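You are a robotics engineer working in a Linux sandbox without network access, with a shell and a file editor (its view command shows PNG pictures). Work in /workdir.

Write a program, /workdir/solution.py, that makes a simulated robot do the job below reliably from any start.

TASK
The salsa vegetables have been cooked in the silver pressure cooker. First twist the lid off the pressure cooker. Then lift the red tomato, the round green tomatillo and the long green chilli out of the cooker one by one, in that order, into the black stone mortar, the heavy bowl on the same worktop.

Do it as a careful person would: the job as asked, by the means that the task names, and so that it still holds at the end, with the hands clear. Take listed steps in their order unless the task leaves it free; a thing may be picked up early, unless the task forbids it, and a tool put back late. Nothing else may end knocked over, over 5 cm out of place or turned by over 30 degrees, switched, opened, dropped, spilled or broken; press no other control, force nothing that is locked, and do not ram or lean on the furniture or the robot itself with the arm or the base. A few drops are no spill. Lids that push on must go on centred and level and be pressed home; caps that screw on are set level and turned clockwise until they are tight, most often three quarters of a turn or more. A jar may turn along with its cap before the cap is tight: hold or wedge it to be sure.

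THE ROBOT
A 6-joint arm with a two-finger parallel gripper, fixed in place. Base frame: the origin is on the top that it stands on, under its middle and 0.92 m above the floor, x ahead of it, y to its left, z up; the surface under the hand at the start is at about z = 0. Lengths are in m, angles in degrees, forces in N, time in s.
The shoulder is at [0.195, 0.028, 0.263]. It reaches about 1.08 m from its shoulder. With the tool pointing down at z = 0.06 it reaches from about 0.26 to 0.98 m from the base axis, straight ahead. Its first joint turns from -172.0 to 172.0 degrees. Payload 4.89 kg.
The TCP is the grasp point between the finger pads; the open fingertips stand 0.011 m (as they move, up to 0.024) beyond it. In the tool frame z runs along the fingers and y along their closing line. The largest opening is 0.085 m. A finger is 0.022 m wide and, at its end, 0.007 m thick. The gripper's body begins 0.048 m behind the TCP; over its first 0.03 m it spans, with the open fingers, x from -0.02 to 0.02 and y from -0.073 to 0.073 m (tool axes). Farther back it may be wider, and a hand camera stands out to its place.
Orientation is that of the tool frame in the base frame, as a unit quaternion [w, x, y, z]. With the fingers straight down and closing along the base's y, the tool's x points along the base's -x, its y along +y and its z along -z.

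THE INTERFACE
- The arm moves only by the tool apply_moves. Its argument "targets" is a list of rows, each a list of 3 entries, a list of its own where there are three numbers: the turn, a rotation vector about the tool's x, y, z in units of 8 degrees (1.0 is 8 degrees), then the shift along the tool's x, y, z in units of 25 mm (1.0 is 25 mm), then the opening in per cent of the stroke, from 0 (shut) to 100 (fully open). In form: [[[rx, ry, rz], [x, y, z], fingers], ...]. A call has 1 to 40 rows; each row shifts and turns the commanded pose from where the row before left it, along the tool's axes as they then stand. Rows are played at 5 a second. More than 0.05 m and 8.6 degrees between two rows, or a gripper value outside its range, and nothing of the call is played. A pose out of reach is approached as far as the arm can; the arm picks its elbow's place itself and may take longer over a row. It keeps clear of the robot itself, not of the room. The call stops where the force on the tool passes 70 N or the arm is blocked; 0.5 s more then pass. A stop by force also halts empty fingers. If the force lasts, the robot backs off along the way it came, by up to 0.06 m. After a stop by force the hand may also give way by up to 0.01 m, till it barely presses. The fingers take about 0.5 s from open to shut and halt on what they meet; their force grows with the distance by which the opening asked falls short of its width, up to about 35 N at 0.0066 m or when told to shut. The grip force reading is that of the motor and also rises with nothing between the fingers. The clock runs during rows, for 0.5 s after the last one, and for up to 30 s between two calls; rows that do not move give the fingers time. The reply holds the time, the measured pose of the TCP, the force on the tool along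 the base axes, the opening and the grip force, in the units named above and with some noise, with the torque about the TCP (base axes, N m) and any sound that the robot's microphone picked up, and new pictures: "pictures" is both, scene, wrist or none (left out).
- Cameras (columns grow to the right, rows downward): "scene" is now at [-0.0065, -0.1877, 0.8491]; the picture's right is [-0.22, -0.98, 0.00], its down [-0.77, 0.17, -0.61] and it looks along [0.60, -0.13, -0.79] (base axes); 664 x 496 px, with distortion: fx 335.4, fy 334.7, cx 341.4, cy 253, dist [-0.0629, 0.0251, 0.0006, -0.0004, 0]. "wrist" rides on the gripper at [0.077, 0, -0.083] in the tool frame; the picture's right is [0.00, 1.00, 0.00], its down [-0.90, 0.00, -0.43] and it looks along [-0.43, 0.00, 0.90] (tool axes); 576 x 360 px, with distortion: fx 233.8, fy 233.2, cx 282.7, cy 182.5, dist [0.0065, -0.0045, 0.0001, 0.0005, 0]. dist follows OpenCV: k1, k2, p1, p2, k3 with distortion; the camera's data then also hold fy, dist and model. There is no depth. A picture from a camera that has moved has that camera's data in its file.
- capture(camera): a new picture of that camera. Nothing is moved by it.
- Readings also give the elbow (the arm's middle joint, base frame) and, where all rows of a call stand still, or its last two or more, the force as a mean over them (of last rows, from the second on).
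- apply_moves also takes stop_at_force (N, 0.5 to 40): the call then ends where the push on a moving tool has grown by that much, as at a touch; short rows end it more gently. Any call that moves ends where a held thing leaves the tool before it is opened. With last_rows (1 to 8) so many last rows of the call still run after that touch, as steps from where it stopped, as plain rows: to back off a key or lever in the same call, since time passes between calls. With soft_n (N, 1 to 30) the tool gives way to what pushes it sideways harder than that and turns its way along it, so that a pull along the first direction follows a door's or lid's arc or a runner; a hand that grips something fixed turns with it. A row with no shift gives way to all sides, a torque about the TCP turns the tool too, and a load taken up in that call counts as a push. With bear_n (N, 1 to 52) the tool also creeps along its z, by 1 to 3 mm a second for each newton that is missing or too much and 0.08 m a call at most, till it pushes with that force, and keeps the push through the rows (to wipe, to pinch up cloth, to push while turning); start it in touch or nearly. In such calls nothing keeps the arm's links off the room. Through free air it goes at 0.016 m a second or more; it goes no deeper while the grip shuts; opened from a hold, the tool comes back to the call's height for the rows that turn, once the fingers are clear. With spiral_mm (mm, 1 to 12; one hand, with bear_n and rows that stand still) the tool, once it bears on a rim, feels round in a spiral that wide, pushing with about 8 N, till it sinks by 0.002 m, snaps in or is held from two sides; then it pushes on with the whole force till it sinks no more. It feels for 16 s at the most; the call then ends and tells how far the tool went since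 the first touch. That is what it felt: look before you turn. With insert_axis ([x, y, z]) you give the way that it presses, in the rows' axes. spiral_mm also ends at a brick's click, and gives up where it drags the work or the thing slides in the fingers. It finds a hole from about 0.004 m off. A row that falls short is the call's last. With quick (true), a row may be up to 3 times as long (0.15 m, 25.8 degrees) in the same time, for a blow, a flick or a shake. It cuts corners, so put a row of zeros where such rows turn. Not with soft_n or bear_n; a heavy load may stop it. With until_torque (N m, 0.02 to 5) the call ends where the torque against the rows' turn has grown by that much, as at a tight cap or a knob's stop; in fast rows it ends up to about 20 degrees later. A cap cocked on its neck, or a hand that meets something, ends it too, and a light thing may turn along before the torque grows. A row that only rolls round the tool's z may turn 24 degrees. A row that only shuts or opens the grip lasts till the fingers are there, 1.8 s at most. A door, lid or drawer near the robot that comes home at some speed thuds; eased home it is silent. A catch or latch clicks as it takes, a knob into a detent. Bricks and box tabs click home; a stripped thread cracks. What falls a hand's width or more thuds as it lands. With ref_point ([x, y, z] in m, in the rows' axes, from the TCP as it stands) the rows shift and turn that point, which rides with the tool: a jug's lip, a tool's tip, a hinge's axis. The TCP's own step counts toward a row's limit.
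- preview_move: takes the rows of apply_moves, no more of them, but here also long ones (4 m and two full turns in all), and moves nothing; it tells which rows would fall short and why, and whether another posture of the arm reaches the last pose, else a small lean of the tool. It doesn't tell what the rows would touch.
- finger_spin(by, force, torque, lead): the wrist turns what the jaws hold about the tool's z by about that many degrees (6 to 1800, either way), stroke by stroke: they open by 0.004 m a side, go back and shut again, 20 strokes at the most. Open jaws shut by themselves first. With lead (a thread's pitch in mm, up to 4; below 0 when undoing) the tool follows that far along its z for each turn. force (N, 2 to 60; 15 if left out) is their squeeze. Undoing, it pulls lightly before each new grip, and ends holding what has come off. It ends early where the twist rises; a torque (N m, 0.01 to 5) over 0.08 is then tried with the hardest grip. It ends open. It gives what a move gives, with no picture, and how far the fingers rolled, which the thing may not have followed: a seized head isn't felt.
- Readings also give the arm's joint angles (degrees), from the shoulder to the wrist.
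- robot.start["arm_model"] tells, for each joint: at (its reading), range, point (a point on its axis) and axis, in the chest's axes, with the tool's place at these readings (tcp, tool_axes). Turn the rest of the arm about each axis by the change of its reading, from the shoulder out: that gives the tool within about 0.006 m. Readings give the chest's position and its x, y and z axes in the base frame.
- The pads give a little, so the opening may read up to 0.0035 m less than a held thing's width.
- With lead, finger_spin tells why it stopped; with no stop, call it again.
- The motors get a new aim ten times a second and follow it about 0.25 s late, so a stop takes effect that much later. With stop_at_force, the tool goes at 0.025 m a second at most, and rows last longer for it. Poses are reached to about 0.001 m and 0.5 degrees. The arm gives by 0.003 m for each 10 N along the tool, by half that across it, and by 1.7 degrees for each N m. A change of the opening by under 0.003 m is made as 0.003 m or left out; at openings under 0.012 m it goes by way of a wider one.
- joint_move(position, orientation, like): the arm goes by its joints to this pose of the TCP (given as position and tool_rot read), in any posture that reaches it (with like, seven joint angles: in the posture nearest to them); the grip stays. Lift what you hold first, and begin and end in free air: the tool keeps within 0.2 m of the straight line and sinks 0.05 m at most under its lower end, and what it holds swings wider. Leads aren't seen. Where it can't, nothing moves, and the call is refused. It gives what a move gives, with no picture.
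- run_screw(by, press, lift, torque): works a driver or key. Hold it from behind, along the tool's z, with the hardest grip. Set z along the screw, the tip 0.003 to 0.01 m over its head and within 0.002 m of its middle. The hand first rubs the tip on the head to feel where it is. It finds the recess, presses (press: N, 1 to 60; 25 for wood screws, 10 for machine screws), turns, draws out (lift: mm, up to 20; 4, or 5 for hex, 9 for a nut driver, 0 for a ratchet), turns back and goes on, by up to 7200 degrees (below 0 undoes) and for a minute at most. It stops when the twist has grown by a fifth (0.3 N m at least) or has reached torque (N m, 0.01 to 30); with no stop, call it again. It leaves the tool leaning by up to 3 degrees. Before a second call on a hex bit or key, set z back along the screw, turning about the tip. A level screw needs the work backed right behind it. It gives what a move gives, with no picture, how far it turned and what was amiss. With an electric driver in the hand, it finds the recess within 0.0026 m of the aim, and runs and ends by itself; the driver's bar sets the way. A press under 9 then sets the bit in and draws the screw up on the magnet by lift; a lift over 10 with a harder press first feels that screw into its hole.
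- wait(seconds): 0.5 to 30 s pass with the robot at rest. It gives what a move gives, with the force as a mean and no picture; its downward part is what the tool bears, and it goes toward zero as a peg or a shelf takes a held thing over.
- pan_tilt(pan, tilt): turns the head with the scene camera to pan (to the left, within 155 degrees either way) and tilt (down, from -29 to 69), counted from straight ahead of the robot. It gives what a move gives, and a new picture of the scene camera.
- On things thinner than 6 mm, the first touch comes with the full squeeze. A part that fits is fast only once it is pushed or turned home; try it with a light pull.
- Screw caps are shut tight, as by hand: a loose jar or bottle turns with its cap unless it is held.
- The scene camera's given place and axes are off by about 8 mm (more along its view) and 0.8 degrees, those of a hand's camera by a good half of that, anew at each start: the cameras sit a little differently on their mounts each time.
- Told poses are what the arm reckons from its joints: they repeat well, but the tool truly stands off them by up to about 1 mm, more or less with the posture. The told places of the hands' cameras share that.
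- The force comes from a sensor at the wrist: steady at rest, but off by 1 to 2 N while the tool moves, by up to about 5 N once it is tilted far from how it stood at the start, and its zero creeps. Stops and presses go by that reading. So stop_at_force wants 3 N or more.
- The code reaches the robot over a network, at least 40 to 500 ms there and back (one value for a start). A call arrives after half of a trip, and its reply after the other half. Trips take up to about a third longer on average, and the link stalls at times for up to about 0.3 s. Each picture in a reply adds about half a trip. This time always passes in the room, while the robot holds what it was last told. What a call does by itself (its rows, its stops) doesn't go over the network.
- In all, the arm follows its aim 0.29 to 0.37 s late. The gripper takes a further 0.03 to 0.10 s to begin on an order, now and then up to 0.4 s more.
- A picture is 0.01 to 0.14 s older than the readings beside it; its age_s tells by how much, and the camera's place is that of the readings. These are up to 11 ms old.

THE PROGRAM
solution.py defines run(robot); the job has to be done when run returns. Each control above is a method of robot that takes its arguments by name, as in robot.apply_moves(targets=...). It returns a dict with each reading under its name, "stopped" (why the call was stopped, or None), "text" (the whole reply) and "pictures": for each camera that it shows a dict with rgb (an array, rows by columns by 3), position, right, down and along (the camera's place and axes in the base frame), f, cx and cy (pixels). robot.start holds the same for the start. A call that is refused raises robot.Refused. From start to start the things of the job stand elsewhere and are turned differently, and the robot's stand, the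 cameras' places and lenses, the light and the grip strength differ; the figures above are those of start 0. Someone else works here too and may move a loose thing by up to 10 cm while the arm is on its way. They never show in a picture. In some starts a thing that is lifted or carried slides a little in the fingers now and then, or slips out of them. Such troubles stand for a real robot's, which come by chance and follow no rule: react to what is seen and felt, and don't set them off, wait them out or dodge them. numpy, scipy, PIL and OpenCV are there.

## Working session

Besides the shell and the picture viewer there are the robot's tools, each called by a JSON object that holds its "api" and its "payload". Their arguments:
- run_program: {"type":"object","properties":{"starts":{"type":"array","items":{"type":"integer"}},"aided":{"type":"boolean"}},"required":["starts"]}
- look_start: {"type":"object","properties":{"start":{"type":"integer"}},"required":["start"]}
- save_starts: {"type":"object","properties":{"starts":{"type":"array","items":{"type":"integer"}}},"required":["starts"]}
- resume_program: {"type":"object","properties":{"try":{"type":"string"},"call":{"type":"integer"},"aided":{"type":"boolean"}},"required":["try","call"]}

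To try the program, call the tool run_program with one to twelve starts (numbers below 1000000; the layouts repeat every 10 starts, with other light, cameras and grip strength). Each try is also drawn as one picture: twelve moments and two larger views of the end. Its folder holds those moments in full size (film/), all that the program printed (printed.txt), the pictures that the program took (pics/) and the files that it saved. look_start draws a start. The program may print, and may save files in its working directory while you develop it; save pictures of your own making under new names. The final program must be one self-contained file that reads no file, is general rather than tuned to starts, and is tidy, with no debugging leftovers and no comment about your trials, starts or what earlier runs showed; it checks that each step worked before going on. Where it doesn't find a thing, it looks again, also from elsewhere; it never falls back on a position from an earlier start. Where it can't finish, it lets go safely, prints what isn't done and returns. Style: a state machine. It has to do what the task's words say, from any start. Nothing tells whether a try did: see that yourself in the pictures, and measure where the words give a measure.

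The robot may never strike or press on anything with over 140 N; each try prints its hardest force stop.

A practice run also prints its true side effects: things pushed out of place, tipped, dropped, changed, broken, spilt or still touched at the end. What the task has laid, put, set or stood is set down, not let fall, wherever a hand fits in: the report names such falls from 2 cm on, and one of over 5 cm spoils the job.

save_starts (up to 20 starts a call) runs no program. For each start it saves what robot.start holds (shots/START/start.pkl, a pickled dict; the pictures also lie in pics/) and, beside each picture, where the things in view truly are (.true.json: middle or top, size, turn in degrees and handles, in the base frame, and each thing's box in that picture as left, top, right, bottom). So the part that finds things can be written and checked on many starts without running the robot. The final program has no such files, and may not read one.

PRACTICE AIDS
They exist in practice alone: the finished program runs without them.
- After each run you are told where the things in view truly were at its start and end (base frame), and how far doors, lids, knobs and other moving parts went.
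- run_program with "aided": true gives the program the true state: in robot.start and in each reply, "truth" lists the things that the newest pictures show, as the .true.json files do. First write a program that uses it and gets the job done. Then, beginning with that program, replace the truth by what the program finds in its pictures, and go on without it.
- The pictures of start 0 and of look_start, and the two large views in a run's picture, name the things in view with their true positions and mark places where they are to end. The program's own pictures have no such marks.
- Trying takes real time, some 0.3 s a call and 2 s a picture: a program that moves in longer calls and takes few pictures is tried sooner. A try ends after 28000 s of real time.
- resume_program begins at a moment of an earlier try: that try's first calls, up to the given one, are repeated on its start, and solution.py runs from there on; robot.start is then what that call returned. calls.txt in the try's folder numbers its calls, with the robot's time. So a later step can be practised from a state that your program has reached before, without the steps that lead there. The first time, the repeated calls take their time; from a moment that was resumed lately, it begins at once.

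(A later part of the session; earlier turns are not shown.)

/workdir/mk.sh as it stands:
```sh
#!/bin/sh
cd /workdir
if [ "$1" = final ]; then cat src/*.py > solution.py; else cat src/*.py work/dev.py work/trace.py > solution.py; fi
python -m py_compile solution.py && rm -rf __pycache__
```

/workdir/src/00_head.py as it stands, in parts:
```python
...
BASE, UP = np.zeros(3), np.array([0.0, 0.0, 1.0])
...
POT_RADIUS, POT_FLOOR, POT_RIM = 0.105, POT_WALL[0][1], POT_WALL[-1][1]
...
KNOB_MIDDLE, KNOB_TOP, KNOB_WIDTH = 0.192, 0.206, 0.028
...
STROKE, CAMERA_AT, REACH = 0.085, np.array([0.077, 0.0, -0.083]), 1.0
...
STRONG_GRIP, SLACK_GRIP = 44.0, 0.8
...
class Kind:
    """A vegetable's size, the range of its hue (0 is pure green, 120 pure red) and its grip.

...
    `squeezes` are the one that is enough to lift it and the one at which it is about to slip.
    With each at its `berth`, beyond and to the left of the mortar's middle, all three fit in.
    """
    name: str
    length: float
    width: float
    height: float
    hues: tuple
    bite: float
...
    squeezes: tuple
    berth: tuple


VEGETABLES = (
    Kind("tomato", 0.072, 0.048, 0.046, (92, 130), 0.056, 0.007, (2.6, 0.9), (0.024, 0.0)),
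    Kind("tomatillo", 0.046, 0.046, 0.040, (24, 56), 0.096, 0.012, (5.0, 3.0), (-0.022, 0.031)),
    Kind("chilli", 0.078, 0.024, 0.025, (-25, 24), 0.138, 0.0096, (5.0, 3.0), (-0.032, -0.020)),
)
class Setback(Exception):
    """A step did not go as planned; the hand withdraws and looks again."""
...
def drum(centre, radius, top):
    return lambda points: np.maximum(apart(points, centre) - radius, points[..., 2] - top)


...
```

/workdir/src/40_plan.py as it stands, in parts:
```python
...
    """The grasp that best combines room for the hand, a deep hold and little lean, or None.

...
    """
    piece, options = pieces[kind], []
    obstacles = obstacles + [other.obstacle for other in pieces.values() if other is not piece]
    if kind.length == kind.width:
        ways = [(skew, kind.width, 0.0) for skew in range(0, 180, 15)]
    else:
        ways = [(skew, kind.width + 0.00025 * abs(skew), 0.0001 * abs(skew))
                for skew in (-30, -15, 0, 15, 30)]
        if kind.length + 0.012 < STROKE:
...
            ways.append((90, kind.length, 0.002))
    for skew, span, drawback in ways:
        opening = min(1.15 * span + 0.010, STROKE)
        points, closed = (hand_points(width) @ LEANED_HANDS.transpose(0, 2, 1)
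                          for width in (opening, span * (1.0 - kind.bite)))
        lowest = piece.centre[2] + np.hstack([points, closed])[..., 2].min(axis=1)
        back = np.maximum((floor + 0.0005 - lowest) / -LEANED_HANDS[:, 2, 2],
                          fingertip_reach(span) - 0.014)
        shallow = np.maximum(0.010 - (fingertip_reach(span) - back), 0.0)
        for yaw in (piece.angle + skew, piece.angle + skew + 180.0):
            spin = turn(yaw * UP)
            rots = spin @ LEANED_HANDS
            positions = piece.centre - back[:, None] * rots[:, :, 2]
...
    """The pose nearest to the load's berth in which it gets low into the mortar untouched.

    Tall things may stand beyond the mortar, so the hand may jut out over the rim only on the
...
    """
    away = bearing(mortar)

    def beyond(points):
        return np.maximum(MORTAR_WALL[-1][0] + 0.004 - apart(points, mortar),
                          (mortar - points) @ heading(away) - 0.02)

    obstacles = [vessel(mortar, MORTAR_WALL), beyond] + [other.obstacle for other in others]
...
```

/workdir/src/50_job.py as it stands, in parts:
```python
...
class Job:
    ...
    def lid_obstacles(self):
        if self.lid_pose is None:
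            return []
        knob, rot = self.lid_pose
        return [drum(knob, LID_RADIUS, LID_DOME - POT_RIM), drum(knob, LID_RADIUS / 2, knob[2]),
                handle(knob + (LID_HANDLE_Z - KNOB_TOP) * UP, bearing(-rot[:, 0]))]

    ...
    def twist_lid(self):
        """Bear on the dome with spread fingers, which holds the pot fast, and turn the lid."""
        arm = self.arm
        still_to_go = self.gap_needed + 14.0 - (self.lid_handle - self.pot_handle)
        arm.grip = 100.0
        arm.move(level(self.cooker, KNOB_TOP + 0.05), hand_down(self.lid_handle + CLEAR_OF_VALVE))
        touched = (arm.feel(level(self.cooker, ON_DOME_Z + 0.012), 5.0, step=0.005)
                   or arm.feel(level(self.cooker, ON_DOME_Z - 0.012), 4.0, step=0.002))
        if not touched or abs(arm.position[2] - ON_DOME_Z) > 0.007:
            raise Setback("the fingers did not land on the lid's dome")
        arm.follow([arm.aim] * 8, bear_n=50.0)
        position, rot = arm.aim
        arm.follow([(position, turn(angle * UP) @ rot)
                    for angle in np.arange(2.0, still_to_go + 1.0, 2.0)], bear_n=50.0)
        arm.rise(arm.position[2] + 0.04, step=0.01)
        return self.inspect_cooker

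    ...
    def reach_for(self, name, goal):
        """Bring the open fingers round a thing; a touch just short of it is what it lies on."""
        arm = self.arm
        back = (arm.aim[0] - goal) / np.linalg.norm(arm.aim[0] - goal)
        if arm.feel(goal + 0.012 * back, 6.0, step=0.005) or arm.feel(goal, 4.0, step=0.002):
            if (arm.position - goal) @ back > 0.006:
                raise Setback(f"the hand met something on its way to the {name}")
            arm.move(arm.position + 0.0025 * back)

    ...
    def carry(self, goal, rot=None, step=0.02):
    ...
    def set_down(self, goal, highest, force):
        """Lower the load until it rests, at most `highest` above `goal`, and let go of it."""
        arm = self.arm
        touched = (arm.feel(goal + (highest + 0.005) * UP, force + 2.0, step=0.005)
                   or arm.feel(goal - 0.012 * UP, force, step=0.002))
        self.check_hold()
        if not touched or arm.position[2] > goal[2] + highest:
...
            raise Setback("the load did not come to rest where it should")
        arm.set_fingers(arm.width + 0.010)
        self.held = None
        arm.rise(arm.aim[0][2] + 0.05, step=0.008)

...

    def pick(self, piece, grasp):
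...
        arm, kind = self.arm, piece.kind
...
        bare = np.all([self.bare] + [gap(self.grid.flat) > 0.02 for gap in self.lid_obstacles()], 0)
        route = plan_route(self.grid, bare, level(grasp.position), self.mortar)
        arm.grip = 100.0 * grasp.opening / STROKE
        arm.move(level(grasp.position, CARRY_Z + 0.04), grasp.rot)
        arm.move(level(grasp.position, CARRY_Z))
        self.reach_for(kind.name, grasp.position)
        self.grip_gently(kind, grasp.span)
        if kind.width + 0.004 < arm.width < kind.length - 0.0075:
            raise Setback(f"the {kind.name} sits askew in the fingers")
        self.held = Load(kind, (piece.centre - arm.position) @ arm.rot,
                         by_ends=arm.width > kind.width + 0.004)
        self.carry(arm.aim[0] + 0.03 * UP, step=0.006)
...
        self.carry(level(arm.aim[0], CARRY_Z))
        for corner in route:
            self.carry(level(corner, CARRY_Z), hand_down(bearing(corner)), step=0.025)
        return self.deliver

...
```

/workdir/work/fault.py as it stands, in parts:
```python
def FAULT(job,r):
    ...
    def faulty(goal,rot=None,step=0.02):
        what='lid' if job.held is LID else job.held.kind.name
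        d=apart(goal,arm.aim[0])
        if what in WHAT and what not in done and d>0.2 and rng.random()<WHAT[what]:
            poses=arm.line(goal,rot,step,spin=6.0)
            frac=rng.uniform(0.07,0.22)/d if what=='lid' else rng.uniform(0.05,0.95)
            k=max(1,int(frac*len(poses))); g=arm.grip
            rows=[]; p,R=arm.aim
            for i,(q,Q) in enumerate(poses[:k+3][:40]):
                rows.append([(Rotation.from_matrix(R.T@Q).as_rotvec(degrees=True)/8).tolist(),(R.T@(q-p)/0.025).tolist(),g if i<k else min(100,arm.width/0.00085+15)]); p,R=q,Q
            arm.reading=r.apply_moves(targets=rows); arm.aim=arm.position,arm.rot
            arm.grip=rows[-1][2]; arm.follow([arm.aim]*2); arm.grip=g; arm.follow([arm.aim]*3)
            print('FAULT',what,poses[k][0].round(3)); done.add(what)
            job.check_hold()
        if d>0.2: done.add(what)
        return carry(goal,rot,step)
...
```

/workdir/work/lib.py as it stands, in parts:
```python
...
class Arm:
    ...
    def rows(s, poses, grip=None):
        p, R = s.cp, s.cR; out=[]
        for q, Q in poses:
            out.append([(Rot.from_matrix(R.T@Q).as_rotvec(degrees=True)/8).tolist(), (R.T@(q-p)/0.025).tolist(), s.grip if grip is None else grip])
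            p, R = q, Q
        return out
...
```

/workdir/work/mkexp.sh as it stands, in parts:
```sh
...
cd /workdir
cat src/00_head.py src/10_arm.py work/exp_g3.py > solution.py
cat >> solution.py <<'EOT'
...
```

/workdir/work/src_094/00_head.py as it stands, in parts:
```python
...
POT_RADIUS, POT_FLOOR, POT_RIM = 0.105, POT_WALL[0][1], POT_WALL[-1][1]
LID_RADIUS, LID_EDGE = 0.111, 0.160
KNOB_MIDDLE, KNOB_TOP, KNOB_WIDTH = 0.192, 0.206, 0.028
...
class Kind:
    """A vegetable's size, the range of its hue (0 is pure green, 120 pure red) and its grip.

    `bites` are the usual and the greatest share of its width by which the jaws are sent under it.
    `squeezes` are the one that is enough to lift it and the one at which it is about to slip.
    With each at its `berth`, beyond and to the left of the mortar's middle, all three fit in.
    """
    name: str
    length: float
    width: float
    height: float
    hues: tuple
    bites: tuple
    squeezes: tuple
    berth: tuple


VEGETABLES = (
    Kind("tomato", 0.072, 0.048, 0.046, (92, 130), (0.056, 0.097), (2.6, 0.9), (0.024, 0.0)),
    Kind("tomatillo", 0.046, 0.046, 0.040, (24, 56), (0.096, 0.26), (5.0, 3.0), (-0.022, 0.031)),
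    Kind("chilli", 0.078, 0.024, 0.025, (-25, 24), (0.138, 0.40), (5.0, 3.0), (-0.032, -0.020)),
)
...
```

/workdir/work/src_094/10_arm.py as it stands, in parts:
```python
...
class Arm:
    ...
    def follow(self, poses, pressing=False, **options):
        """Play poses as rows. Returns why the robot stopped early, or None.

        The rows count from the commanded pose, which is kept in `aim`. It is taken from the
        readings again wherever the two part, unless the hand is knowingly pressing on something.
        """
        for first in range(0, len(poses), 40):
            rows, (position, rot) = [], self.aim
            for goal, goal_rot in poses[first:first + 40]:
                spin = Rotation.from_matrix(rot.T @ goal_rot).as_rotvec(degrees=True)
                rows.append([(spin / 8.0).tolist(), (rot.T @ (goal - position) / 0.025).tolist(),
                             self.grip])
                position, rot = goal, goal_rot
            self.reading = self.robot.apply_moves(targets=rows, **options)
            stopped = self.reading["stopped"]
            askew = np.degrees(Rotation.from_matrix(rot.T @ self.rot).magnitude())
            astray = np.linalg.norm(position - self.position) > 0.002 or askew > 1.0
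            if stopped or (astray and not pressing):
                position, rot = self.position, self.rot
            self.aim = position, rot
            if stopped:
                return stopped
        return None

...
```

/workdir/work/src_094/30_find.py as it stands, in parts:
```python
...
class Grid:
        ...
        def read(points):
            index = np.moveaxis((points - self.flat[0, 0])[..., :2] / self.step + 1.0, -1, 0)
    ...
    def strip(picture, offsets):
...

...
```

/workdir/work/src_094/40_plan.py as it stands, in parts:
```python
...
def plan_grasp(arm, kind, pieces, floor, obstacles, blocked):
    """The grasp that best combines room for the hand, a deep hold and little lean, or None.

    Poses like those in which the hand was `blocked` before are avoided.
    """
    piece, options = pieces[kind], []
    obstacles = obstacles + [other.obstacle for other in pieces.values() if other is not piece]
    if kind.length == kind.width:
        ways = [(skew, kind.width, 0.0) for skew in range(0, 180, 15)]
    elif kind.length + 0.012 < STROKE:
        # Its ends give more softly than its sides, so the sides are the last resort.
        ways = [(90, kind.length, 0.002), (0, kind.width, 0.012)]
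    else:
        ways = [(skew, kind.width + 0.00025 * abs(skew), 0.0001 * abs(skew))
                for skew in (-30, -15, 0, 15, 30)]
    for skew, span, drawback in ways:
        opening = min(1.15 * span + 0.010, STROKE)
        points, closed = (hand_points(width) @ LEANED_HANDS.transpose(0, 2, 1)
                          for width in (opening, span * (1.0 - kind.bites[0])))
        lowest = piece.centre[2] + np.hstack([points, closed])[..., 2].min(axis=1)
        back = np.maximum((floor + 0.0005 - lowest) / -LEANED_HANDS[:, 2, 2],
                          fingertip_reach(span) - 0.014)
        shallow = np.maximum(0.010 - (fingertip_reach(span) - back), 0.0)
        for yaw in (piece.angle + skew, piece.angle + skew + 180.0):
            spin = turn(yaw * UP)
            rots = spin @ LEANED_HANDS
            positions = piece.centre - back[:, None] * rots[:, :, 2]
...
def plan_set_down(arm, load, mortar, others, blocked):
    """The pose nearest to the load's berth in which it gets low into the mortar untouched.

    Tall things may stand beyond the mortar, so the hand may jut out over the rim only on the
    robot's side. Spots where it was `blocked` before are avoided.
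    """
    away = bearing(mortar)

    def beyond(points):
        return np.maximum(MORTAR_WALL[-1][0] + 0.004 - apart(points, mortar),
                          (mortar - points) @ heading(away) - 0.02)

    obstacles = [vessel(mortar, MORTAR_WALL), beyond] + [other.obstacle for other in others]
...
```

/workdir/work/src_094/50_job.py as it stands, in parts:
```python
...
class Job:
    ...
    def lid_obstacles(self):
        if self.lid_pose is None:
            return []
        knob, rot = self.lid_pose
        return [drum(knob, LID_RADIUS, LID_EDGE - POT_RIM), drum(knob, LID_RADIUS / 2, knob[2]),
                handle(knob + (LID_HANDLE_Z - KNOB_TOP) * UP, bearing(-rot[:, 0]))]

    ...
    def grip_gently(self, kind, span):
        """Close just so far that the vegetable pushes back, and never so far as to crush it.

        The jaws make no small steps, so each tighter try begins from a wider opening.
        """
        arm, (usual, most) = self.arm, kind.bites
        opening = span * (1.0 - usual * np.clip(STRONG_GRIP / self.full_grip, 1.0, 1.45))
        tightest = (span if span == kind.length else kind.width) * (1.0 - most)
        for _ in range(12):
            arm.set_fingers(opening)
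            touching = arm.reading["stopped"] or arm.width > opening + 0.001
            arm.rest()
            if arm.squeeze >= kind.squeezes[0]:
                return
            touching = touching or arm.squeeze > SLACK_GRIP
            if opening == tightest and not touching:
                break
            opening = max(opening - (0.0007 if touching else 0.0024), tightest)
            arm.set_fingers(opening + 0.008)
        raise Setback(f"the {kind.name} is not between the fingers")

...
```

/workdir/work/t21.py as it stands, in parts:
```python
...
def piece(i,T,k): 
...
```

```bash
cd /workdir; python3 - <<'EOF'
def sub(p,a,b):
    s=open(p).read(); assert s.count(a)==1,(p,a,s.count(a)); open(p,'w').write(s.replace(a,b))
sub('src/00_head.py','''    `bites` are the usual and the greatest share of its width by which the jaws are sent under it.
''','''    `bite` is the share of its width by which the jaws are sent under it, and `deepest` the limit.
''')
sub('src/00_head.py','    bites: tuple\n','    bite: float\n    deepest: float\n')
sub('src/00_head.py','(0.056, 0.097), ','0.056, 0.007, ')
sub('src/00_head.py','(0.096, 0.26), ','0.096, 0.012, ')
sub('src/00_head.py','(0.138, 0.40), ','0.138, 0.0096, ')
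sub('src/00_head.py','LID_RADIUS, LID_EDGE = 0.111, 0.160','LID_RADIUS, LID_EDGE, LID_DOME = 0.111, 0.160, 0.175')
s=open('src/40_plan.py').read()
old=s[s.index("    elif kind.length + 0.012 < STROKE:"):s.index("    for skew, span, drawback in ways:")]
sub('src/40_plan.py',old,'''    else:
        ways = [(skew, kind.width + 0.00025 * abs(skew), 0.0001 * abs(skew))
                for skew in (-30, -15, 0, 15, 30)]
        if kind.length + 0.012 < STROKE:
            # Its ends give more softly than its sides, so they are less easily hurt.
            ways = [(skew, span, drawback + 0.005) for skew, span, drawback in ways]
            ways.append((90, kind.length, 0.002))
''')
sub('src/40_plan.py','kind.bites[0]','kind.bite')
sub('src/40_plan.py','''    Poses like those in which the hand was `blocked` before are avoided.
''','''    Poses like those that have `failed` before are avoided.
''')
sub('src/40_plan.py','Spots where it was `blocked` before are avoided.','Spots that have `failed` before are avoided.')
for p in ('src/40_plan.py','src/50_job.py'):
    s=open(p).read(); open(p,'w').write(s.replace('blocked','failed'))
sub('src/50_job.py','drum(knob, LID_RADIUS, LID_EDGE - POT_RIM)','drum(knob, LID_RADIUS, LID_DOME - POT_RIM)')
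sub('src/50_job.py','''        arm, (usual, most) = self.arm, kind.bites
        opening = span * (1.0 - usual * np.clip(STRONG_GRIP / self.full_grip, 1.0, 1.45))
        tightest = (span if span == kind.length else kind.width) * (1.0 - most)
''','''        arm = self.arm
        opening = span * (1.0 - kind.bite * np.clip(STRONG_GRIP / self.full_grip, 1.0, 1.45))
        tightest = (span if span == kind.length else kind.width) - kind.deepest
''')
sub('src/50_job.py','''                self.failed.append(arm.aim)
                raise Setback(f"the hand met something on its way to the {name}")
''','''                raise Setback(f"the hand met something on its way to the {name}")
''')
sub('src/50_job.py','''    def pick(self, piece, grasp):
        arm, kind = self.arm, piece.kind
''','''    def pick(self, piece, grasp):
        """Grip a vegetable and carry it off. The grasp counts as failed until it has lifted."""
        arm, kind = self.arm, piece.kind
        self.failed.append((grasp.position, grasp.rot))
''')
sub('src/50_job.py','''        self.carry(arm.aim[0] + 0.03 * UP, step=0.006)
''','''        self.carry(arm.aim[0] + 0.03 * UP, step=0.006)
        self.failed.pop()
''')
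sub('src/10_arm.py','''            self.reading = self.robot.apply_moves(targets=rows, **options)
''','''            if np.linalg.norm(rows[0][1]) > 2.0:
                raise Setback("the hand did not get where it was sent")
            self.reading = self.robot.apply_moves(targets=rows, **options)
''') if False else None
EOF
grep -n "failed\|blocked" src/*.py work/dev.py work/trace.py | cut -c1-160; awk 'length>100' src/*.py
```

```text
src/40_plan.py:38:def plan_grasp(arm, kind, pieces, floor, obstacles, failed):
src/40_plan.py:41:    Poses like those that have `failed` before are avoided.
src/40_plan.py:69:            for position, rot in failed:
src/40_plan.py:102:def plan_set_down(arm, load, mortar, others, failed):
src/40_plan.py:106:    robot's side. Spots that have `failed` before are avoided.
src/40_plan.py:118:    dislike = apart(spots, berth) + sum(0.1 * (apart(spots, spot) < 0.015) for spot, _ in failed)
src/50_job.py:28:        self.failed, self.tries = [], Counter()
src/50_job.py:282:            self.failed.append(arm.aim)
src/50_job.py:322:                               [vessel(self.cooker, POT_WALL)], self.failed)
src/50_job.py:363:                                   self.known_obstacles() + clutter, self.failed)
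src/50_job.py:370:        """Grip a vegetable and carry it off. The grasp counts as failed until it has lifted."""
src/50_job.py:372:        self.failed.append((grasp.position, grasp.rot))
src/50_job.py:385:        self.failed.pop()
src/50_job.py:410:        spot, rot = plan_set_down(arm, load, self.mortar, others.values(), self.failed)
```

```bash
cd /workdir; ./mk.sh; (cat work/fault.py; echo "SEED=3; WHAT={'tomato':1.0}") | sed 's/and d>0.2 and/and d>0.12 and/' >> solution.py
```

```text
(no output)
```

{"api": "run_program", "payload": {"starts": [41,42,47,48,49,53], "aided": true}}

```text
start 41: the program ran to its end; ended at 913 s after 387 calls; force stops 0; side effects: none; picture: runs/101_start41/film.png
truly, at the start (base frame, m): pressure cooker middle [0.569, -0.527, 0.075], turned 45.0 degrees; lava stone mortar middle [0.808, 0.083, 0.05], turned 46.0 degrees; pressure cooker lid middle [0.565, -0.523, 0.178], turned 45.0 degrees
truly, at the end (base frame, m): pressure cooker middle [0.567, -0.528, 0.075], turned 43.0 degrees; plum tomato middle [0.843, 0.076, 0.067], turned -20.0 degrees; lava stone mortar middle [0.808, 0.083, 0.05], turned 46.0 degrees; tomatillo middle [0.791, 0.107, 0.064], turned 42.0 degrees; jalapeno chilli middle [0.786, 0.065, 0.054], turned 123.0 degrees; tortilla press lid middle [0.921, -0.026, 0.143], turned to 112.0 degrees (shut 0.0, open 112.0); stone pestle middle [0.665, 0.17, 0.052], turned 45.0 degrees; serrano chilli middle [0.977, 0.155, 0.008], turned 61.0 degrees; serrano chilli middle [1.0, 0.131, 0.008], turned 53.0 degrees; tongs middle [0.777, -0.091, 0.015], turned 135.0 degrees; tortilla press middle [1.014, -0.123, 0.025], turned 45.0 degrees
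truly, parts that move: tortilla press lid turns from 0 (shut) to 112 (open) degrees: 112 at the start, 112 to 112 on the way, 112 at the end
FAULT tomato [ 0.354 -0.293  0.26 ]
Setback in 'fetch': the load slipped out of the fingers.
Setback in 'search_worktop': the tomato is not between the fingers.
Setback in 'search_worktop': the tomato is not between the fingers.
Setback in 'search_worktop': the tomato is not between the fingers.
Setback in 'search_worktop': the tomato is not between the fingers.
Setback in 'search_worktop': the tomato is not between the fingers.
Done: the lid is off and the tomato, tomatillo and chilli are in the mortar.

start 42: the program ran to its end; ended at 536 s after 254 calls; force stops 0; side effects: none; picture: runs/101_start42/film.png
truly, at the start (base frame, m): pressure cooker middle [0.569, -0.527, 0.075], turned 45.0 degrees; lava stone mortar middle [0.838, 0.073, 0.05], turned -43.0 degrees; pressure cooker lid middle [0.565, -0.523, 0.178], turned 45.0 degrees
truly, at the end (base frame, m): pressure cooker middle [0.567, -0.526, 0.075], turned 41.0 degrees; plum tomato middle [0.857, 0.068, 0.067], turned -7.0 degrees; lava stone mortar middle [0.838, 0.073, 0.05], turned -43.0 degrees; tomatillo middle [0.815, 0.102, 0.064], turned 34.0 degrees; jalapeno chilli middle [0.809, 0.063, 0.054], turned 122.0 degrees; tortilla press lid middle [0.921, -0.026, 0.143], turned to 112.0 degrees (shut 0.0, open 112.0); serrano chilli middle [0.977, 0.155, 0.008], turned 61.0 degrees; stone pestle middle [0.665, 0.17, 0.052], turned 45.0 degrees; serrano chilli middle [1.0, 0.131, 0.008], turned 53.0 degrees; tongs middle [0.777, -0.091, 0.015], turned 135.0 degrees; tortilla press middle [1.014, -0.123, 0.025], turned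 45.0 degrees
truly, parts that move: tortilla press lid turns from 0 (shut) to 112 (open) degrees: 112 at the start, 112 to 112 on the way, 112 at the end
FAULT tomato [ 0.367 -0.318  0.26 ]
Setback in 'fetch': the load slipped out of the fingers.
Setback in 'search_worktop': the tomato is not between the fingers.
Setback in 'search_worktop': the tomato is not between the fingers.
Done: the lid is off and the tomato, tomatillo and chilli are in the mortar.

start 47: the program ran to its end; ended at 491 s after 209 calls; force stops 0; side effects: none; picture: runs/101_start47/film.png
truly, at the start (base frame, m): pressure cooker middle [0.534, -0.491, 0.075], turned 45.0 degrees; lava stone mortar middle [0.788, 0.123, 0.05], turned 46.0 degrees; stone pestle middle [0.629, 0.205, 0.052], turned 45.0 degrees; tortilla press lid middle [0.885, 0.009, 0.143], turned to 112.0 degrees (shut 0.0, open 112.0); tongs middle [0.742, -0.056, 0.015], turned 135.0 degrees
truly, at the end (base frame, m): pressure cooker middle [0.532, -0.492, 0.075], turned 43.0 degrees; plum tomato middle [0.807, 0.126, 0.067], turned -69.0 degrees; lava stone mortar middle [0.788, 0.123, 0.05], turned 46.0 degrees; tomatillo middle [0.76, 0.143, 0.064], turned 60.0 degrees; jalapeno chilli middle [0.761, 0.092, 0.057], turned 132.0 degrees; tortilla press lid middle [0.885, 0.009, 0.143], turned to 112.0 degrees (shut 0.0, open 112.0); serrano chilli middle [0.941, 0.19, 0.008], turned 61.0 degrees; serrano chilli middle [0.965, 0.166, 0.008], turned 53.0 degrees; stone pestle middle [0.629, 0.205, 0.052], turned 45.0 degrees; tongs middle [0.742, -0.056, 0.015], turned 135.0 degrees; tortilla press middle [0.979, -0.088, 0.025], turned 45.0 degrees
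truly, parts that move: tortilla press lid turns from 0 (shut) to 112 (open) degrees: 112 at the start, 112 to 112 on the way, 112 at the end
FAULT tomato [ 0.357 -0.292  0.26 ]
Setback in 'fetch': the load slipped out of the fingers.
Setback in 'search_worktop': the tomato is not between the fingers.
Done: the lid is off and the tomato, tomatillo and chilli are in the mortar.

start 48: the program ran to its end; ended at 268 s after 116 calls; force stops 0; side effects: none; picture: runs/101_start48/film.png
truly, at the start (base frame, m): pressure cooker middle [0.569, -0.527, 0.075], turned 45.0 degrees; lava stone mortar middle [0.806, 0.127, 0.05], turned 45.0 degrees; pressure cooker lid middle [0.565, -0.523, 0.178], turned 45.0 degrees
truly, at the end (base frame, m): pressure cooker middle [0.568, -0.527, 0.075], turned 44.0 degrees; plum tomato middle [0.1, -0.201, 0.023], turned -105.0 degrees; lava stone mortar middle [0.806, 0.127, 0.05], turned 45.0 degrees; tomatillo middle [0.52, -0.477, 0.026], turned 44.0 degrees; jalapeno chilli middle [0.549, -0.507, 0.019], turned 44.0 degrees; clay casserole middle [0.725, 0.357, 0.022], turned 135.0 degrees; stone pestle middle [0.665, 0.17, 0.052], turned 45.0 degrees; tortilla press lid middle [0.921, -0.026, 0.143], turned to 112.0 degrees (shut 0.0, open 112.0); serrano chilli middle [0.977, 0.155, 0.008], turned 61.0 degrees; clay salsa dish middle [0.559, 0.375, 0.021], turned 45.0 degrees; serrano chilli middle [1.0, 0.131, 0.008], turned 53.0 degrees
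truly, parts that move: tortilla press lid turns from 0 (shut) to 112 (open) degrees: 112 at the start, 112 to 112 on the way, 112 at the end
FAULT tomato [ 0.325 -0.298  0.26 ]
Setback in 'fetch': the load slipped out of the fingers.
Stopped, because the tomato is not to be found. Not done: put the tomato into the mortar, put the tomatillo into the mortar, put the chilli into the mortar.

start 49: the program ran to its end; ended at 388 s after 156 calls; force stops 0; side effects: none; picture: runs/101_start49/film.png
truly, at the start (base frame, m): pressure cooker middle [0.534, -0.491, 0.075], turned 45.0 degrees; lava stone mortar middle [0.796, 0.107, 0.05], turned -42.0 degrees; pressure cooker lid middle [0.53, -0.488, 0.178], turned 45.0 degrees
truly, at the end (base frame, m): pressure cooker middle [0.532, -0.493, 0.075], turned 45.0 degrees; plum tomato middle [0.814, 0.099, 0.067], turned -75.0 degrees; lava stone mortar middle [0.796, 0.107, 0.05], turned -42.0 degrees; tomatillo middle [0.775, 0.135, 0.064], turned 34.0 degrees; jalapeno chilli middle [0.773, 0.087, 0.054], turned 120.0 degrees; tortilla press lid middle [0.885, 0.009, 0.143], turned to 112.0 degrees (shut 0.0, open 112.0); serrano chilli middle [0.941, 0.191, 0.008], turned 61.0 degrees; serrano chilli middle [0.964, 0.167, 0.008], turned 53.0 degrees; stone pestle middle [0.629, 0.205, 0.052], turned 45.0 degrees; tongs middle [0.742, -0.056, 0.015], turned 135.0 degrees; tortilla press middle [0.979, -0.088, 0.025], turned 45.0 degrees
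truly, parts that move: tortilla press lid turns from 0 (shut) to 112 (open) degrees: 112 at the start, 112 to 112 on the way, 112 at the end
FAULT tomato [ 0.357 -0.299  0.26 ]
Setback in 'fetch': the load slipped out of the fingers.
Done: the lid is off and the tomato, tomatillo and chilli are in the mortar.

start 53: the program ran to its end; ended at 469 s after 192 calls; force stops 0; side effects: none; picture: runs/101_start53/film.png
truly, at the start (base frame, m): pressure cooker middle [0.534, -0.491, 0.075], turned 45.0 degrees; lava stone mortar middle [0.795, 0.118, 0.05], turned 139.0 degrees; pressure cooker lid middle [0.53, -0.488, 0.178], turned 45.0 degrees
truly, at the end (base frame, m): pressure cooker middle [0.531, -0.491, 0.075], turned 40.0 degrees; plum tomato middle [0.818, 0.117, 0.067], turned 98.0 degrees; lava stone mortar middle [0.795, 0.118, 0.05], turned 139.0 degrees; tomatillo middle [0.771, 0.143, 0.064], turned 42.0 degrees; jalapeno chilli middle [0.762, 0.095, 0.057], turned 121.0 degrees; tortilla press lid middle [0.885, 0.009, 0.143], turned to 112.0 degrees (shut 0.0, open 112.0); serrano chilli middle [0.941, 0.191, 0.008], turned 61.0 degrees; serrano chilli middle [0.964, 0.167, 0.008], turned 53.0 degrees; stone pestle middle [0.629, 0.205, 0.052], turned 45.0 degrees; tongs middle [0.742, -0.056, 0.015], turned 135.0 degrees; tortilla press middle [0.979, -0.088, 0.025], turned 45.0 degrees
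truly, parts that move: tortilla press lid turns from 0 (shut) to 112 (open) degrees: 112 at the start, 112 to 112 on the way, 112 at the end
FAULT tomato [ 0.311 -0.239  0.26 ]
Setback in 'fetch': the load slipped out of the fingers.
Done: the lid is off and the tomato, tomatillo and chilli are in the mortar.
```

```bash
cd /workdir; python3 - <<'EOF'
import re
for s in (41,42,47,49,53):
    t=open('runs/101_start%d/trace.txt'%s).read().split('\n'); print('==',s)
    for i,l in enumerate(t):
        if "plan_grasp ('tomato'" in l:
            out=[]; on=False; z=None
            for m in t[i+1:i+70]:
                if m.startswith('>'): break
                if 'feel' in m: z=m.split()[1]+' '+re.findall(r'\[[^\]]*\]',m)[0]; on=True; out=[]; continue
                r=re.search(r'#\d+ (\w+) +(?:rows (\d+) g ([\d.]+))?.*\] \[(.*)\] ([\d.]+) ([\d.]+) (.*)',m)
                if r and on:
                    if r[1]=='wait': out[-1]+='>%.1f/%s(%s)'%(1e3*float(r[5]),r[6],r[4].split(', ')[2])
                    elif r[2]=='2' and float(r[3])<70: out.append(r[3]+'*'*('left' in r[7]))
                    elif r[2]!='2': out.append('| %.1f/%s'%(1e3*float(r[5]),r[6])); break
            print(l.strip()[21:]); print('    ',z,*out)
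EOF
```

```text
== 41
 [0.4862, -0.4428, 0.029], 47, [0.4864, -0.443, 0.0304], [[7.0, 7.0, -0.0], 137.0], 0.085, 'merit', 0.0045)
     False [0.4863, -0.4433, 0.0428] | 85.3/0.1
 [0.2069, -0.1976, 0.023], 116, [0.2093, -0.1976, 0.0276], [[0.0, 28.0, -0.0], -157.0], 0.085, 'merit', -0.0015)
     False [0.2104, -0.1975, 0.0396] | 85.3/0.1
 [0.2077, -0.1989, 0.023], 119, [0.2086, -0.1986, 0.0241], [[-13.0, 38.0, 0.0], 27.0], 0.085, 'merit', -0.0023)
     False [0.2089, -0.1979, 0.0361] | 85.3/0.0
 [0.2088, -0.2021, 0.023], 120, [0.2098, -0.2037, 0.029], [[16.0, 9.0, -0.0], 30.0], 0.085, 'merit', -0.0042)
     False [0.2097, -0.2039, 0.0411] | 85.3/0.0
 [0.209, -0.2024, 0.023], 121, [0.2099, -0.2021, 0.0241], [[-15.0, 38.0, 0.0], -151.0], 0.085, 'merit', -0.0047)
     False [0.2107, -0.2008, 0.0355] | 85.3/0.2
 [0.2105, -0.2052, 0.023], 120, [0.2114, -0.2068, 0.029], [[16.0, 9.0, -0.0], -150.0], 0.085, 'merit', -0.0056)
     False [0.211, -0.2066, 0.0415] | 85.3/0.0
 [0.2103, -0.205, 0.023], 120, [0.2151, -0.2054, 0.0331], [[2.0, 26.0, -0.0], -58.0], 0.0652, 'merit', -0.0071)
     False [0.2149, -0.2055, 0.0451] | 65.2/0.0
== 42
 [0.4894, -0.4349, 0.029], -136, [0.4896, -0.435, 0.0304], [[7.0, 7.0, -0.0], 134.0], 0.085, 'merit', 0.0045)
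     False [0.4899, -0.4349, 0.0421] | 85.1/0.1
 [0.3019, -0.0704, 0.023], 64, [0.3023, -0.0706, 0.0243], [[9.0, 18.0, -0.0], 154.0], 0.085, 'merit', 0.004)
     False [0.3027, -0.069, 0.0349] | 84.8/0.0
 [0.3019, -0.0715, 0.023], 65, [0.3023, -0.0717, 0.0243], [[9.0, 18.0, -0.0], -25.0], 0.085, 'merit', 0.004)
     False [0.3022, -0.0704, 0.0347] | 84.8/0.0
 [0.3015, -0.0721, 0.023], 65, [0.3037, -0.073, 0.0302], [[8.0, 16.0, -0.0], -115.0], 0.0652, 'merit', 0.0011)
     False [0.3031, -0.0724, 0.0427] | 64.8/0.1
== 47
 [0.4535, -0.4046, 0.029], 46, [0.4537, -0.4047, 0.0304], [[7.0, 7.0, -0.0], 136.0], 0.085, 'merit', 0.0045)
     False [0.4543, -0.4055, 0.0423] | 85.3/0.0
 [0.3877, -0.1213, 0.023], 52, [0.3865, -0.1228, 0.029], [[14.0, -11.0, 0.0], 142.0], 0.085, 'merit', 0.0037)
     False [0.3862, -0.1229, 0.0411] | 85.3/0.1
 [0.379, -0.1125, 0.023], 58, [0.379, -0.1125, 0.0244], [[0.0, -0.0, 0.0], -32.0], 0.085, 'merit', 0.005)
     False [0.3788, -0.1123, 0.0364] | 85.3/0.0
== 49
 [0.449, -0.41, 0.029], 50, [0.4491, -0.4102, 0.0304], [[9.0, 6.0, -0.0], 140.0], 0.085, 'merit', 0.0043)
     False [0.4485, -0.4096, 0.0419] | 85.1/0.1
 [0.5672, -0.305, 0.023], 131, [0.5698, -0.306, 0.0304], [[7.0, 19.0, -0.0], -141.0], 0.085, 'merit', 0.0019)
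     False [0.5711, -0.3052, 0.0428] | 85.1/0.0
== 53
 [0.4535, -0.4014, 0.029], -135, [0.4536, -0.4016, 0.0304], [[7.0, 7.0, -0.0], 135.0], 0.085, 'merit', 0.0045)
     False [0.4546, -0.4029, 0.0407] | 85.3/0.0
 [0.1719, -0.3155, 0.023], -149, [0.173, -0.3164, 0.0258], [[16.0, 21.0, -0.0], 123.0], 0.085, 'merit', 0.0007)
     False [0.1741, -0.3174, 0.0377] | 84.8/0.1
```

```bash
cd /workdir; cat > work/t32.py <<'EOF'
import re,sys
for d in sys.argv[2:]:
    t=open(d+'/trace.txt').read().split('\n'); print('==',d,[t[i-1].split()[-1] for i,l in enumerate(t) if l.startswith('> lay_lid')][:1])
    for i,l in enumerate(t):
        if "plan_grasp ('%s'"%sys.argv[1] in l:
            out=[]; n=0; z=None
            for m in t[i+1:i+70]:
                if m.startswith('>'): break
                if 'feel' in m: z=m.split()[1]; n+=1; continue
                r=re.search(r'#(\d+) (\w+) +(?:rows (\d+) g ([\d.]+))?.*\] \[(.*)\] ([\d.]+) ([\d.]+) (.*)',m)
                if r and n>=2:
                    if r[2]=='wait': out[-1]+='>%.1f/%s(%s)'%(1e3*float(r[6]),r[7],r[5].split(', ')[2])
                    elif r[3]=='2': out.append(r[4]+'*'*('left' in r[8]))
                    else: out.append('| %.1f/%s'%(1e3*float(r[6]),r[7])); break
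            print(t[i+1].split()[0],l.strip()[21:]); print('    ',z,*out)
EOF
python3 work/t32.py tomato runs/101_start4[1279] runs/101_start53
```

```text
== runs/101_start41 ['33.1']
#56  [0.4862, -0.4428, 0.029], 47, [0.4864, -0.443, 0.0304], [[7.0, 7.0, -0.0], 137.0], 0.085, 'merit', 0.0045)
     False 66.6*>67.7/1.8(0.4) 73.9 65.9>67.2/2.7(2.3) | 67.2/1.4
#104  [0.2069, -0.1976, 0.023], 116, [0.2093, -0.1976, 0.0276], [[0.0, 28.0, -0.0], -157.0], 0.085, 'merit', -0.0015)
     False 66.6>67.2/0.1(1.3) 73.0 65.0>65.2/0.7(1.1)
#146  [0.2077, -0.1989, 0.023], 119, [0.2086, -0.1986, 0.0241], [[-13.0, 38.0, 0.0], 27.0], 0.085, 'merit', -0.0023)
     False 66.6>67.2/0.2(1.2) 73.0 65.0>65.2/0.6(1.4)
#189  [0.2088, -0.2021, 0.023], 120, [0.2098, -0.2037, 0.029], [[16.0, 9.0, -0.0], 30.0], 0.085, 'merit', -0.0042)
     False 66.6>67.2/0.0(1.0) 73.0 65.0>65.2/0.1(1.1)
#229  [0.209, -0.2024, 0.023], 121, [0.2099, -0.2021, 0.0241], [[-15.0, 38.0, 0.0], -151.0], 0.085, 'merit', -0.0047)
     False 66.6>67.2/0.1(1.7) 73.0 65.0>65.2/0.0(1.8)
#274  [0.2105, -0.2052, 0.023], 120, [0.2114, -0.2068, 0.029], [[16.0, 9.0, -0.0], -150.0], 0.085, 'merit', -0.0056)
     False 66.6>67.2/0.0(0.6) 73.0 65.0>65.2/0.2(0.7)
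#316  [0.2103, -0.205, 0.023], 120, [0.2151, -0.2054, 0.0331], [[2.0, 26.0, -0.0], -58.0], 0.0652, 'merit', -0.0071)
     False 44.4>47.6/10.9(0.5) | 47.6/11.4
== runs/101_start42 ['41.4']
#56  [0.4894, -0.4349, 0.029], -136, [0.4896, -0.435, 0.0304], [[7.0, 7.0, -0.0], 134.0], 0.085, 'merit', 0.0045)
     False 67.7*>68.4/1.5(-0.4) 75.0 67.0>68.0/2.1(0.8) 74.3 66.3*>67.1/0.7(-0.4) 73.6 65.6>65.5/4.1(1.9) | 65.5/2.8
#104  [0.3019, -0.0704, 0.023], 64, [0.3023, -0.0706, 0.0243], [[9.0, 18.0, -0.0], 154.0], 0.085, 'merit', 0.004)
     False 67.7>68.0/0.0(0.0) 73.3 65.3>66.1/0.0(-0.3) 73.0 65.0>64.8/0.1(-0.4)
#143  [0.3019, -0.0715, 0.023], 65, [0.3023, -0.0717, 0.0243], [[9.0, 18.0, -0.0], -25.0], 0.085, 'merit', 0.004)
     False 67.7>68.0/0.1(-0.5) 73.3 65.3>66.1/0.1(-0.3) 73.0 65.0>64.8/0.1(-0.4)
#183  [0.3015, -0.0721, 0.023], 65, [0.3037, -0.073, 0.0302], [[8.0, 16.0, -0.0], -115.0], 0.0652, 'merit', 0.0011)
     False 45.1>46.4/3.9(1.3) | 46.4/3.8
== runs/101_start47 ['35.6']
#55  [0.4535, -0.4046, 0.029], 46, [0.4537, -0.4047, 0.0304], [[7.0, 7.0, -0.0], 136.0], 0.085, 'merit', 0.0045)
     False 67.0>69.2/4.3(1.7) | 68.7/3.7
#94  [0.3877, -0.1213, 0.023], 52, [0.3865, -0.1228, 0.029], [[14.0, -11.0, 0.0], 142.0], 0.085, 'merit', 0.0037)
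     False 67.0>67.2/0.0(0.6) 73.0 65.0>65.2/0.1(0.6)
#129  [0.379, -0.1125, 0.023], 58, [0.379, -0.1125, 0.0244], [[0.0, -0.0, 0.0], -32.0], 0.085, 'merit', 0.005)
     False 67.0>67.6/0.9(-0.1) 74.3 66.3>67.2/1.6(0.7) 73.6 65.6>66.8/2.2(-0.7) 73.0 65.0>66.8/2.8(0.6) | 66.4/2.9
== runs/101_start49 ['32.0']
#55  [0.449, -0.41, 0.029], 50, [0.4491, -0.4102, 0.0304], [[9.0, 6.0, -0.0], 140.0], 0.085, 'merit', 0.0043)
     False 66.5>68.3/5.1(2.5) | 68.3/4.4
#85  [0.5672, -0.305, 0.023], 131, [0.5698, -0.306, 0.0304], [[7.0, 19.0, -0.0], -141.0], 0.085, 'merit', 0.0019)
     False 66.5>68.9/5.7(2.3) | 68.9/5.8
== runs/101_start53 ['43.6']
#56  [0.4535, -0.4014, 0.029], -135, [0.4536, -0.4016, 0.0304], [[7.0, 7.0, -0.0], 135.0], 0.085, 'merit', 0.0045)
     False 67.9>69.7/3.1(1.6) | 69.1/3.1
#114  [0.1719, -0.3155, 0.023], -149, [0.173, -0.3164, 0.0258], [[16.0, 21.0, -0.0], 123.0], 0.085, 'merit', 0.0007)
     False 67.9>68.0/0.2(-0.6) 73.5 65.5*>66.4/1.6(-1.2) 73.0 65.0>65.9/2.8(0.9) | 65.9/2.2
```

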